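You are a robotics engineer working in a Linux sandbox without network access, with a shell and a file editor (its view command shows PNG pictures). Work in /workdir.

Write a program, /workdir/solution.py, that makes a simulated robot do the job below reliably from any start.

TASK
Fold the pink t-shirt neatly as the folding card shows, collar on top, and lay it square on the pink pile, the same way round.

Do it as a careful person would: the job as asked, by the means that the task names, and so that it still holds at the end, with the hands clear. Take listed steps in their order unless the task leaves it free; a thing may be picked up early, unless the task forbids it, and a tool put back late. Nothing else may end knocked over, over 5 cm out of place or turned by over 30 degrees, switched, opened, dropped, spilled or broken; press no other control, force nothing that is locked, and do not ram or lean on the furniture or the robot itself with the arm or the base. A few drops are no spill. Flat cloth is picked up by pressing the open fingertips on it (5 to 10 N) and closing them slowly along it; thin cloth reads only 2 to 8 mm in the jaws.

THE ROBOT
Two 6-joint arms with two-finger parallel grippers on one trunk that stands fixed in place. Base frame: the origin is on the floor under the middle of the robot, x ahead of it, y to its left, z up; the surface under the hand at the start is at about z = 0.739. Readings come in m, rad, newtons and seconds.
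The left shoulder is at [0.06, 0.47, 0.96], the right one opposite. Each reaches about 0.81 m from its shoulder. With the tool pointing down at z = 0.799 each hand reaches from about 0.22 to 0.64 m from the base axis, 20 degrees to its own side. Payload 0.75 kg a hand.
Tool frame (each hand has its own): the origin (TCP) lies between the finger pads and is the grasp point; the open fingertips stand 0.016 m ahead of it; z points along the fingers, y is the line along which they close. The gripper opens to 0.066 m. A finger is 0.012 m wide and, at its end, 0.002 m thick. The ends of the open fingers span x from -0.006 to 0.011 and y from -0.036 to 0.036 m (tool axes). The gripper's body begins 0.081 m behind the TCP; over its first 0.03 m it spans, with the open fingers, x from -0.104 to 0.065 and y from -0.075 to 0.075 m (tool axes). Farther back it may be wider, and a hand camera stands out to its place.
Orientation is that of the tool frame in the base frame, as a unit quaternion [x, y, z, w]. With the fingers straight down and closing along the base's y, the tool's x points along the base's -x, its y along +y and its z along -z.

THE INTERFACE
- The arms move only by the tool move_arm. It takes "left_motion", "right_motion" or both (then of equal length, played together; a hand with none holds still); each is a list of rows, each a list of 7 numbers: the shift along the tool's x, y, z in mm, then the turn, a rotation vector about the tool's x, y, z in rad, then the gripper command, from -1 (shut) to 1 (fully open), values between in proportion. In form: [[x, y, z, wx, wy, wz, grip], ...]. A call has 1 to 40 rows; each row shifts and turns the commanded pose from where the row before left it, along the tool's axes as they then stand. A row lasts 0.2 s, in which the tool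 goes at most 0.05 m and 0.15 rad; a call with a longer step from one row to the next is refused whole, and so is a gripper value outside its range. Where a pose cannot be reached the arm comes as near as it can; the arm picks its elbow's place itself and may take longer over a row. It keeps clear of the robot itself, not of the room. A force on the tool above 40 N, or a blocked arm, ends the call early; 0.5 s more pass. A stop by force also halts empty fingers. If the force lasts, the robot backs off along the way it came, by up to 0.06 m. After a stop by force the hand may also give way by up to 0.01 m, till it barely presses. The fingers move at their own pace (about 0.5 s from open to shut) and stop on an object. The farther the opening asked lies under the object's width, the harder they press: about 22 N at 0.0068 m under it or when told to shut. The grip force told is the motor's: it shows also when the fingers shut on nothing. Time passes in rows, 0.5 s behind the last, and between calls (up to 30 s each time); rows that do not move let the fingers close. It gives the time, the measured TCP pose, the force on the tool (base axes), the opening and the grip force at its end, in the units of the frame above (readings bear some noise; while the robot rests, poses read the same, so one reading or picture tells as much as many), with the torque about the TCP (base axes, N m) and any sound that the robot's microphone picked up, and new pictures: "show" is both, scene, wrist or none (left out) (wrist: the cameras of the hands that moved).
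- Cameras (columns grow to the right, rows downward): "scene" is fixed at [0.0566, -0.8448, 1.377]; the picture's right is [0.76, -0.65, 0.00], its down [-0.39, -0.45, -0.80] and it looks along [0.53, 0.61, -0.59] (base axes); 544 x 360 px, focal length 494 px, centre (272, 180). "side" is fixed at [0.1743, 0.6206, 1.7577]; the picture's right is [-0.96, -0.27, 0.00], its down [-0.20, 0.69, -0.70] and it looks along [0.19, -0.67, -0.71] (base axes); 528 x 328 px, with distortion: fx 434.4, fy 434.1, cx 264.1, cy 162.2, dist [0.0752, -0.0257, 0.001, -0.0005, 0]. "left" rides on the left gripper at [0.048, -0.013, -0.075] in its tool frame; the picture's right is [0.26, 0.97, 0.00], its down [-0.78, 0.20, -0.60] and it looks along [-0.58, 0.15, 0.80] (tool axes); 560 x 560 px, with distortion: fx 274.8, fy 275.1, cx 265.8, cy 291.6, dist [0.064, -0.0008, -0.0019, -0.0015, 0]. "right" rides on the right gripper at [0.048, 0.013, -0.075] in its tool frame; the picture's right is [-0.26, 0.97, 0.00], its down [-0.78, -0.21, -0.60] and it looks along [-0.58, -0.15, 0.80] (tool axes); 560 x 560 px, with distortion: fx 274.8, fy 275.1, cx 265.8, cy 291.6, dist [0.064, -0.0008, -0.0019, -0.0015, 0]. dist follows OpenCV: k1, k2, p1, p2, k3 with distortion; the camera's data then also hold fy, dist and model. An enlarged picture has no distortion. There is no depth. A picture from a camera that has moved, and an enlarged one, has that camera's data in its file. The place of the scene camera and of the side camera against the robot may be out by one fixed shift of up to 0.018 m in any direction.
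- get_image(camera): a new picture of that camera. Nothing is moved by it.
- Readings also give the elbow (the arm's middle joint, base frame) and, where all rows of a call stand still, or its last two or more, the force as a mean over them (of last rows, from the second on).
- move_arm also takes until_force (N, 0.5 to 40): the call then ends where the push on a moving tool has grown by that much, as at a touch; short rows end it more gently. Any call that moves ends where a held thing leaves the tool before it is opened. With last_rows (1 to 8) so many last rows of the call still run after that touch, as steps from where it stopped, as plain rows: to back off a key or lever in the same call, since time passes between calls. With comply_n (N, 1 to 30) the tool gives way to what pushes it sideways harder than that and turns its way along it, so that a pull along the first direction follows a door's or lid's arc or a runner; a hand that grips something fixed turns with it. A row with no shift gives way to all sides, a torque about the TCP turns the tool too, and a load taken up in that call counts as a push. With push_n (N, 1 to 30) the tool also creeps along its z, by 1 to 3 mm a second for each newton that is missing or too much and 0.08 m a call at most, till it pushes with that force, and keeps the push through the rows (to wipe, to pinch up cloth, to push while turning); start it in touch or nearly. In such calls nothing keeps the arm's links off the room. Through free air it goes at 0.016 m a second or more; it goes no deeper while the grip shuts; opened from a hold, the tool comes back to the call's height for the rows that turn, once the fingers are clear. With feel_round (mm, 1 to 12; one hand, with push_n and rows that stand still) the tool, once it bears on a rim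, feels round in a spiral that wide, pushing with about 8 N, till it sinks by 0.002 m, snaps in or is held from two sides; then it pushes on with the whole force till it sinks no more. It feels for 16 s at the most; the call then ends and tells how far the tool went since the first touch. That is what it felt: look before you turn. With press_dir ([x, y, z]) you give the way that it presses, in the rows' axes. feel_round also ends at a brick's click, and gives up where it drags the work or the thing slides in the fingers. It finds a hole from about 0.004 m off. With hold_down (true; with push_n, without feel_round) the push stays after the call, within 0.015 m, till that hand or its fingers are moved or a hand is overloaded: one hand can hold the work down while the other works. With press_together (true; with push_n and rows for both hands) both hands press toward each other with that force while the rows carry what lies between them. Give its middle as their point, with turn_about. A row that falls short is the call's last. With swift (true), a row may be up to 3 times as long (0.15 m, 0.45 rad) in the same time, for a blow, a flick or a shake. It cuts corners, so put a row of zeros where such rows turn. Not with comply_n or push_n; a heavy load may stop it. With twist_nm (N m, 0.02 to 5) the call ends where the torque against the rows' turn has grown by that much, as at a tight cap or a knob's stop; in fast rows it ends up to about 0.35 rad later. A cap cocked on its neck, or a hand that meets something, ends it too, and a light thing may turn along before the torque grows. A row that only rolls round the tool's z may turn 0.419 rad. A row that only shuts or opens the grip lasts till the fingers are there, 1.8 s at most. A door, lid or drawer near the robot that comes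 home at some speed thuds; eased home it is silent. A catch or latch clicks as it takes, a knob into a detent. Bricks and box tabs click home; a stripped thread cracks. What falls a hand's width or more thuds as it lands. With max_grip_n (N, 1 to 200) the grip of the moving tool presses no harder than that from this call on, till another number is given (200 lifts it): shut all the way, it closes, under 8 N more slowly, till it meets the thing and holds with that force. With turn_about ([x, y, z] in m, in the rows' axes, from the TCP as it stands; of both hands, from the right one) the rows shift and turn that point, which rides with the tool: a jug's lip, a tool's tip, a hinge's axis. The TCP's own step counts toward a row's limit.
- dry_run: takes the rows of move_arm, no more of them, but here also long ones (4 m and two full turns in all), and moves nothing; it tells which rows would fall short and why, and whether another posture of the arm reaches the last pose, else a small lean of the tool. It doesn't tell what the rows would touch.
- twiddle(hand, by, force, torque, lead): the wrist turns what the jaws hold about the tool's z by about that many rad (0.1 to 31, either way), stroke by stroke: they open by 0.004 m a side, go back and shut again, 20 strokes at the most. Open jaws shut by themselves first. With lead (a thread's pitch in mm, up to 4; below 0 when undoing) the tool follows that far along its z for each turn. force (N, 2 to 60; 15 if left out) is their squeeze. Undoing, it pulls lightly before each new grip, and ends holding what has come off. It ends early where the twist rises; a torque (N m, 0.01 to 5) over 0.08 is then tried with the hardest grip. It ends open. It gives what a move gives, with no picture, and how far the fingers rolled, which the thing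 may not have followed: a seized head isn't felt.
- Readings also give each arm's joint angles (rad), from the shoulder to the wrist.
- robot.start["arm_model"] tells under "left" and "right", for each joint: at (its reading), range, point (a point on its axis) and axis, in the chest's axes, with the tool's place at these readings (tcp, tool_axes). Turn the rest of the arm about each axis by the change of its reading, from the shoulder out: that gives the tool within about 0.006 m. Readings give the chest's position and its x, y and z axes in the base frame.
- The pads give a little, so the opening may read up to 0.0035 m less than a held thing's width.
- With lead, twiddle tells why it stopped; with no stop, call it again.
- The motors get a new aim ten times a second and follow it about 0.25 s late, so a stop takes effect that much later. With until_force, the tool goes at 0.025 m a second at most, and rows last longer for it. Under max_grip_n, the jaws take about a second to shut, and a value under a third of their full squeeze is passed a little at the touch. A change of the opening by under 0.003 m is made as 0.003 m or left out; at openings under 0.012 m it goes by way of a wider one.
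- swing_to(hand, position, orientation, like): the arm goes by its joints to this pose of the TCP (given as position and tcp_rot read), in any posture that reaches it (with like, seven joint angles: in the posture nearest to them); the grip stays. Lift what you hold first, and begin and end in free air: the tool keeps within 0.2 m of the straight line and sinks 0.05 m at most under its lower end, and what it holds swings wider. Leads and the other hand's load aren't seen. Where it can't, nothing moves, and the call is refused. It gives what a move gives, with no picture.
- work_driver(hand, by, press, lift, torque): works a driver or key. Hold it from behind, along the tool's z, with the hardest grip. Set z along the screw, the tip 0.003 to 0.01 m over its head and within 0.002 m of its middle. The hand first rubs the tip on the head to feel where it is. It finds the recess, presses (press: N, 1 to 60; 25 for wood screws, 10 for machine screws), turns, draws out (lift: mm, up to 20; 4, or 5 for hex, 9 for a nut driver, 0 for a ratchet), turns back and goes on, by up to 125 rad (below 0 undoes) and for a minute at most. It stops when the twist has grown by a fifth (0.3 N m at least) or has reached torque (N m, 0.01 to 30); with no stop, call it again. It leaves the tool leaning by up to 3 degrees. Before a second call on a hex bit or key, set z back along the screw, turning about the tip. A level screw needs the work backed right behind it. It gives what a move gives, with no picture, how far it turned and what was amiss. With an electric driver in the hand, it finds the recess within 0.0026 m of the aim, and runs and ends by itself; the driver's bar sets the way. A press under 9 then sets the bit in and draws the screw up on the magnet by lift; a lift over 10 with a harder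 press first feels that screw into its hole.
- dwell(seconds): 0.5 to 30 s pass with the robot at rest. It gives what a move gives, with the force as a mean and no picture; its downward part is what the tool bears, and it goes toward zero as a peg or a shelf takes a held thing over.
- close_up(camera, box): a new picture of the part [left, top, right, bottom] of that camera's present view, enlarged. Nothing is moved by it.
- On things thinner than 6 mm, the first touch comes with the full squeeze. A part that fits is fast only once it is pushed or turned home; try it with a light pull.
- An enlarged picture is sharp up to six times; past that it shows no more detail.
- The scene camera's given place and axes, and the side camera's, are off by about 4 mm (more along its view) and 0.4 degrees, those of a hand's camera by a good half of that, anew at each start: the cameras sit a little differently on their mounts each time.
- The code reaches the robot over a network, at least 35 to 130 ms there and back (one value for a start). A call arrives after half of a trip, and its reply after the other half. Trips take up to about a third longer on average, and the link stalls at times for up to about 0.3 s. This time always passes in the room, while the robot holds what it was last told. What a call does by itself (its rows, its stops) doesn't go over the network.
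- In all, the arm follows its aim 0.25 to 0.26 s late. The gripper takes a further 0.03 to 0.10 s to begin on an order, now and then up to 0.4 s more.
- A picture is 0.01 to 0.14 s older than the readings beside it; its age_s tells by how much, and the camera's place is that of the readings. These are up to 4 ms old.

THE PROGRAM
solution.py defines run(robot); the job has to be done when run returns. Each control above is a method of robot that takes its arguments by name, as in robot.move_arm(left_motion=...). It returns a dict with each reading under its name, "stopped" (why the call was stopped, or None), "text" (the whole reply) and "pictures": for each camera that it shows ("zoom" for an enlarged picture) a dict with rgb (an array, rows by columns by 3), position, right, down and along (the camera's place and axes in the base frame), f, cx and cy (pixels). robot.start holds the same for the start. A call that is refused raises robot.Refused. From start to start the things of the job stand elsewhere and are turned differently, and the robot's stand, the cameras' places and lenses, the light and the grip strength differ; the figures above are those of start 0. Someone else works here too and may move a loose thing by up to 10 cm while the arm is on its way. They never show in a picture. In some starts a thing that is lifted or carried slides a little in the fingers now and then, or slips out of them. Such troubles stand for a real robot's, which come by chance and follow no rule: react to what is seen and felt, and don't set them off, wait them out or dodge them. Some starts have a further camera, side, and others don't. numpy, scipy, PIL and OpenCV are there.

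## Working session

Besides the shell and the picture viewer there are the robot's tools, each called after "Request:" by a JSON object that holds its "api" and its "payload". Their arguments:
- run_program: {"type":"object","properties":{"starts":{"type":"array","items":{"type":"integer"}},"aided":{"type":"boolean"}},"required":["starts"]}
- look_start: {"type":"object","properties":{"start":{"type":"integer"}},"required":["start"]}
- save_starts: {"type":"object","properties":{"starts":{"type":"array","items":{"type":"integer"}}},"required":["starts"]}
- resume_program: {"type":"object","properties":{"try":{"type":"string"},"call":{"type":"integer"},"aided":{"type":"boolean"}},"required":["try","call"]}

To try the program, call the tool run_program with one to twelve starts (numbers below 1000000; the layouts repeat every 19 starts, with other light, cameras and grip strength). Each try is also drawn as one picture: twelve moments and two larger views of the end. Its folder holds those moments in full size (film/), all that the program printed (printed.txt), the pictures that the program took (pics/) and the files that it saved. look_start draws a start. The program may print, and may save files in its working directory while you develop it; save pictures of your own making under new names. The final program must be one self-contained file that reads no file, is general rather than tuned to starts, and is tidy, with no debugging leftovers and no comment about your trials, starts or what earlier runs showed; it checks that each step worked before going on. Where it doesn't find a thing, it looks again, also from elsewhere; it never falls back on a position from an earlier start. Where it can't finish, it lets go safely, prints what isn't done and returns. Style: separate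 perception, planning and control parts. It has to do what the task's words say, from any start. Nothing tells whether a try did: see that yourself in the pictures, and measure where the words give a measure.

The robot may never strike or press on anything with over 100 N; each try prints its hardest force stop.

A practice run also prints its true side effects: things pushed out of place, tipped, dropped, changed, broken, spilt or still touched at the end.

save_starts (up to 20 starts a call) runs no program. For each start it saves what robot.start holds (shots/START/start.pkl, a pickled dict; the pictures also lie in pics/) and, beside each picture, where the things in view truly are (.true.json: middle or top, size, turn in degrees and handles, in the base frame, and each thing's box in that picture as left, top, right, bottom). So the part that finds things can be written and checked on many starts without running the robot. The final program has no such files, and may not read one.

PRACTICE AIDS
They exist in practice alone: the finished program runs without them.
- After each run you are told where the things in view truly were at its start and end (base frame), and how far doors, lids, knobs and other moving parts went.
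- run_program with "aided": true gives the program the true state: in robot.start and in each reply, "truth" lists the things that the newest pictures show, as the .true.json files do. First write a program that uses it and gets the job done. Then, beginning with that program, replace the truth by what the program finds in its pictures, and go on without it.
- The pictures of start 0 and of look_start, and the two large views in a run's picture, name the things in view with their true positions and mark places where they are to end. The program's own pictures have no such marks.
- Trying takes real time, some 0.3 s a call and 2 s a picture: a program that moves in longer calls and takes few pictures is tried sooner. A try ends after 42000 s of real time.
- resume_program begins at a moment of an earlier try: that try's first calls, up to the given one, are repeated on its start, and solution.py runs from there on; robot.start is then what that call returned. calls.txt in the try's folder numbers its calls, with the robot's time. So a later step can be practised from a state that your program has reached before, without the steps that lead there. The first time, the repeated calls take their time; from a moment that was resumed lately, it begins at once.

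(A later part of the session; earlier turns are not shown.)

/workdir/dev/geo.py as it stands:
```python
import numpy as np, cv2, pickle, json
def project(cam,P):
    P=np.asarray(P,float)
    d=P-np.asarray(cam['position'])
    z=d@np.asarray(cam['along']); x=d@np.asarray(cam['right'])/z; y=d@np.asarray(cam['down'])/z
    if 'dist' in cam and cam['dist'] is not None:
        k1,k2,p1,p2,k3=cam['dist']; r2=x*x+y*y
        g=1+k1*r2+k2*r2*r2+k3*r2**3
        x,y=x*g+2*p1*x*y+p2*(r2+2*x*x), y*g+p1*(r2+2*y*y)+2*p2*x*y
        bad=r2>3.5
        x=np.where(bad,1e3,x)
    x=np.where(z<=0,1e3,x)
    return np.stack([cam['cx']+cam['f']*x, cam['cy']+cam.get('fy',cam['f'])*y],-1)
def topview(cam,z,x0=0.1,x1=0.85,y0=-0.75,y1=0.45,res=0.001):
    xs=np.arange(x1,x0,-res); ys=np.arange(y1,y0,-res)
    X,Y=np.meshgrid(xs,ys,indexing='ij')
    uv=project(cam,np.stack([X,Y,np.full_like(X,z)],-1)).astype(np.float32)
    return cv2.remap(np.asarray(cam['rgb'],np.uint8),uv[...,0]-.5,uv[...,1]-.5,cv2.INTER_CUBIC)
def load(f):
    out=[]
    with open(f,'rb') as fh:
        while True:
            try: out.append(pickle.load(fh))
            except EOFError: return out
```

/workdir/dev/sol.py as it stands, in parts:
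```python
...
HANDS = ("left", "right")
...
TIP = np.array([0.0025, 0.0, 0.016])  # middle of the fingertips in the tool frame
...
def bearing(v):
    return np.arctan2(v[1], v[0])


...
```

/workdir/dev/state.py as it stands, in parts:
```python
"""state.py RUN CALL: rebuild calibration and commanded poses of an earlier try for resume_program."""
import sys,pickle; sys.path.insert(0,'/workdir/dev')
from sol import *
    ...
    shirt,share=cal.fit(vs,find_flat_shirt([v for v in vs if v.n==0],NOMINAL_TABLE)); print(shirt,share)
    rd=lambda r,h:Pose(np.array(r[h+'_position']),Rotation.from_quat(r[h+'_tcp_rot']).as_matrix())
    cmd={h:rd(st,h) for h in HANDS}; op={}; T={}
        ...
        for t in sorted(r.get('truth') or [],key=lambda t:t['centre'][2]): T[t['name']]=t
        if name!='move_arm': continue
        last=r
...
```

View /tmp/m.png

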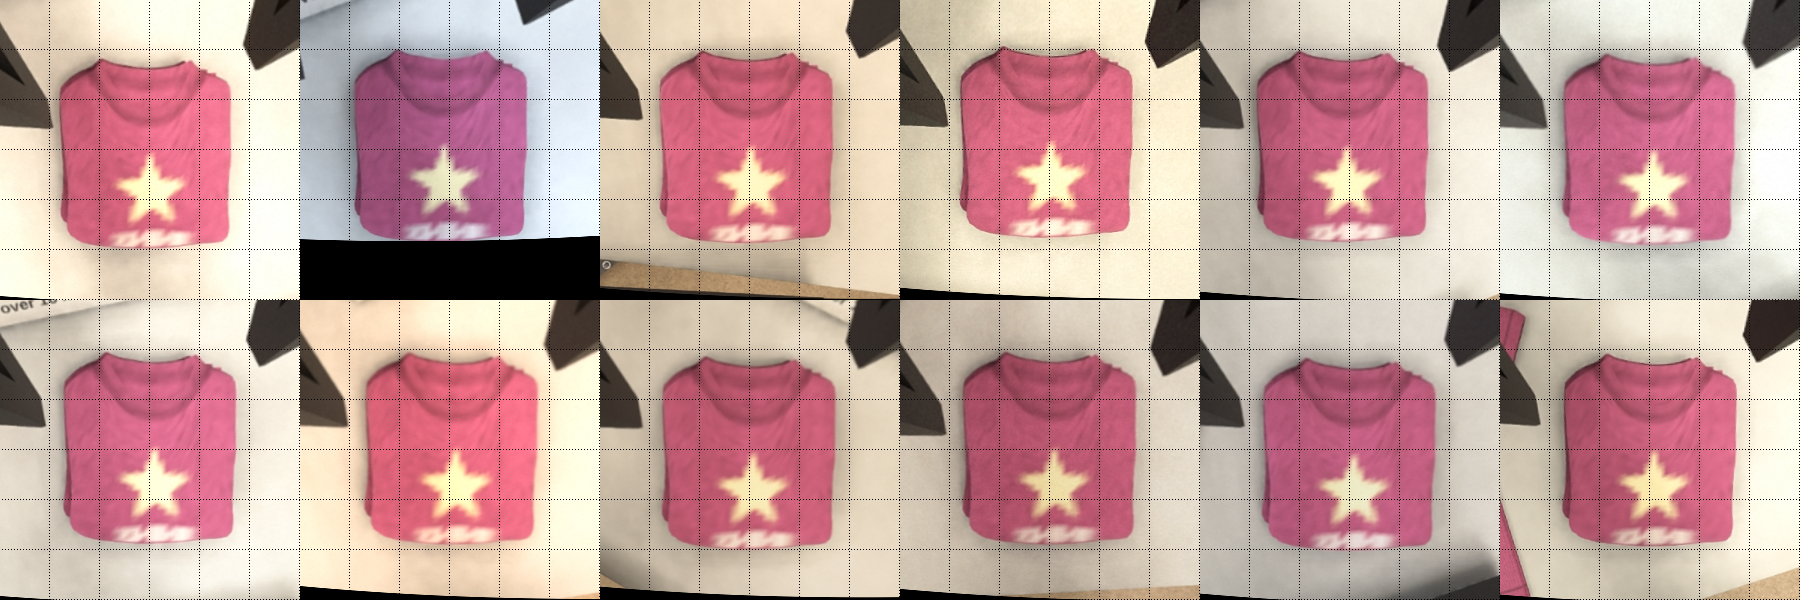

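```bash
cd /workdir && cat > /tmp/v.py <<'E'
import sys,re; sys.path.insert(0,'/workdir/dev')
from state import *
for s in (0,1,2,3,4,5,6,8,11,12,13,17):
    L=load(f'runs/008_start{s}/log.pkl'); D={int(l[1:l.index(']')]):l for l in open(f'runs/008_start{s}/dev.txt') if l[0]=='['}
    last=None; ok={}
    for i,(name,kw,r) in enumerate(L):
        if name!='move_arm': continue
        for h in HANDS:
            if h+'_motion' not in kw: continue
            p=np.array(r[h+'_position']); R=Rotation.from_quat(r[h+'_tcp_rot']).as_matrix(); t=p+R@TIP
            tx=int(re.search(r'\| %s \[ *(\d+)'%h[0],D[i]).group(1))
            body=[l for l in r['text'].split('\n') if "robot's body" in l and l.startswith(h)]
            rec=f"{h[0]}{i} read {t[0]*1000:.0f} true {tx} z{t[2]*1000:.0f} zx{R[0,2]:.2f} yaw{np.degrees(bearing(-R[:,0])):.0f}"
            if body:
                if last!=(h,tx//5): print(s,'STOP',rec)
                last=(h,tx//5)
E
python3 /tmp/v.py; sed -n 1,60p dev/fake.py
```

```text
1 STOP r109 read 257 true 256 z763 zx0.14 yaw-73
2 STOP r90 read 256 true 252 z780 zx0.43 yaw-1
3 STOP r76 read 255 true 252 z754 zx0.17 yaw-4
3 STOP r109 read 248 true 245 z786 zx0.19 yaw-70
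3 STOP l111 read 262 true 263 z751 zx0.15 yaw60
3 STOP r121 read 251 true 248 z773 zx0.20 yaw-70
5 STOP r74 read 254 true 255 z773 zx0.39 yaw-2
5 STOP r90 read 252 true 253 z784 zx0.48 yaw-3
5 STOP r97 read 247 true 248 z782 zx0.46 yaw-3
12 STOP r94 read 256 true 258 z760 zx0.26 yaw-2
13 STOP r76 read 250 true 250 z745 zx0.16 yaw4
13 STOP r101 read 242 true 242 z801 zx0.25 yaw-72
13 STOP r105 read 246 true 246 z782 zx0.24 yaw-71
13 STOP r120 read 262 true 262 z777 zx0.24 yaw-69
17 STOP r96 read 257 true 257 z762 zx0.14 yaw-68
"""Kinematic stand-in to shake out Python errors before a real try."""
import sys,os,pickle,numpy as np,importlib.util
from scipy.spatial.transform import Rotation as Ro
start=int(sys.argv[1]) if len(sys.argv)>1 else 0
os.makedirs(f'/tmp/fake_start{start}',exist_ok=True); os.chdir(f'/tmp/fake_start{start}')
spec=importlib.util.spec_from_file_location('S','/workdir/solution.py'); S=importlib.util.module_from_spec(spec); spec.loader.exec_module(S)
class Fake:
    class Refused(Exception): pass
    def __init__(s):
        s.start=pickle.load(open(f'/workdir/shots/{start%19}/start.pkl','rb')); s.r=dict(s.start,stopped=None,text='',pictures={})
        s.m={h:S.ArmModel(s.start,h) for h in S.HANDS}; s.q={h:np.array(s.start[h+'_joint angles'])[s.m[h].used] for h in S.HANDS}
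        s.c={h:S.Pose(np.array(s.start[h+'_position']),Ro.from_quat(s.start[h+'_tcp_rot']).as_matrix()) for h in S.HANDS}; s.n=0
    def move_arm(s,**kw):
        s.n+=1
        for h in S.HANDS:
            rows=kw.get(h+'_motion')
            if not rows: continue
            for i,r in enumerate(rows):
                assert np.linalg.norm(r[:3])<=50 and np.linalg.norm(r[3:6])<=.15
                c=s.c[h]; s.c[h]=c=S.Pose(c.p+c.R@r[:3]/1000,c.R@S.turn(r[3:6]))
                q,miss=s.m[h].solve(S.shifted(c,c.R@S.TIP),s.q[h])
                if miss>.002 or np.abs(q-s.q[h]).max()>0.5 or (np.abs(q[:,None]-s.m[h].limits)<0.02).any(): print('call',s.n,h,'row',i,'miss',round(miss,4),q.round(2))
                s.q[h]=q
            z=(c.p+c.R@S.TIP)[2]
            s.r.update({h+'_position':c.p,h+'_tcp_rot':Ro.from_matrix(c.R).as_quat(),h+'_joint angles':np.insert(q,2,0),h+'_opening':max(0.003,(r[6]+1)*.033),h+'_contact_force':[0,0,max(0,(0.742-z)*1700)]})
            n=len(rows)
        s.r['clock']=round(s.r['clock']+0.6+0.2*n,1)
        return dict(s.r)
    def get_image(s,camera,**k): return {'pictures':{camera:s.start['pictures'][camera]},'stopped':None,'text':''}
    close_up=get_image
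    def dry_run(s,**k): return {'stopped':None,'text':'','pictures':{}}
    def dwell(s,**k): return dict(s.r)
S.fit_outline=lambda views,frame,*a,**k:(frame,1.0)
S.Calibration.fit=lambda self,views,shirt:(shirt,1.0)
if os.path.exists('/workdir/dev/fake_hooks.py'): exec(open('/workdir/dev/fake_hooks.py').read())
f=Fake(); S.run(f); print('clock',f.r['clock'],'moves',f.n)
```

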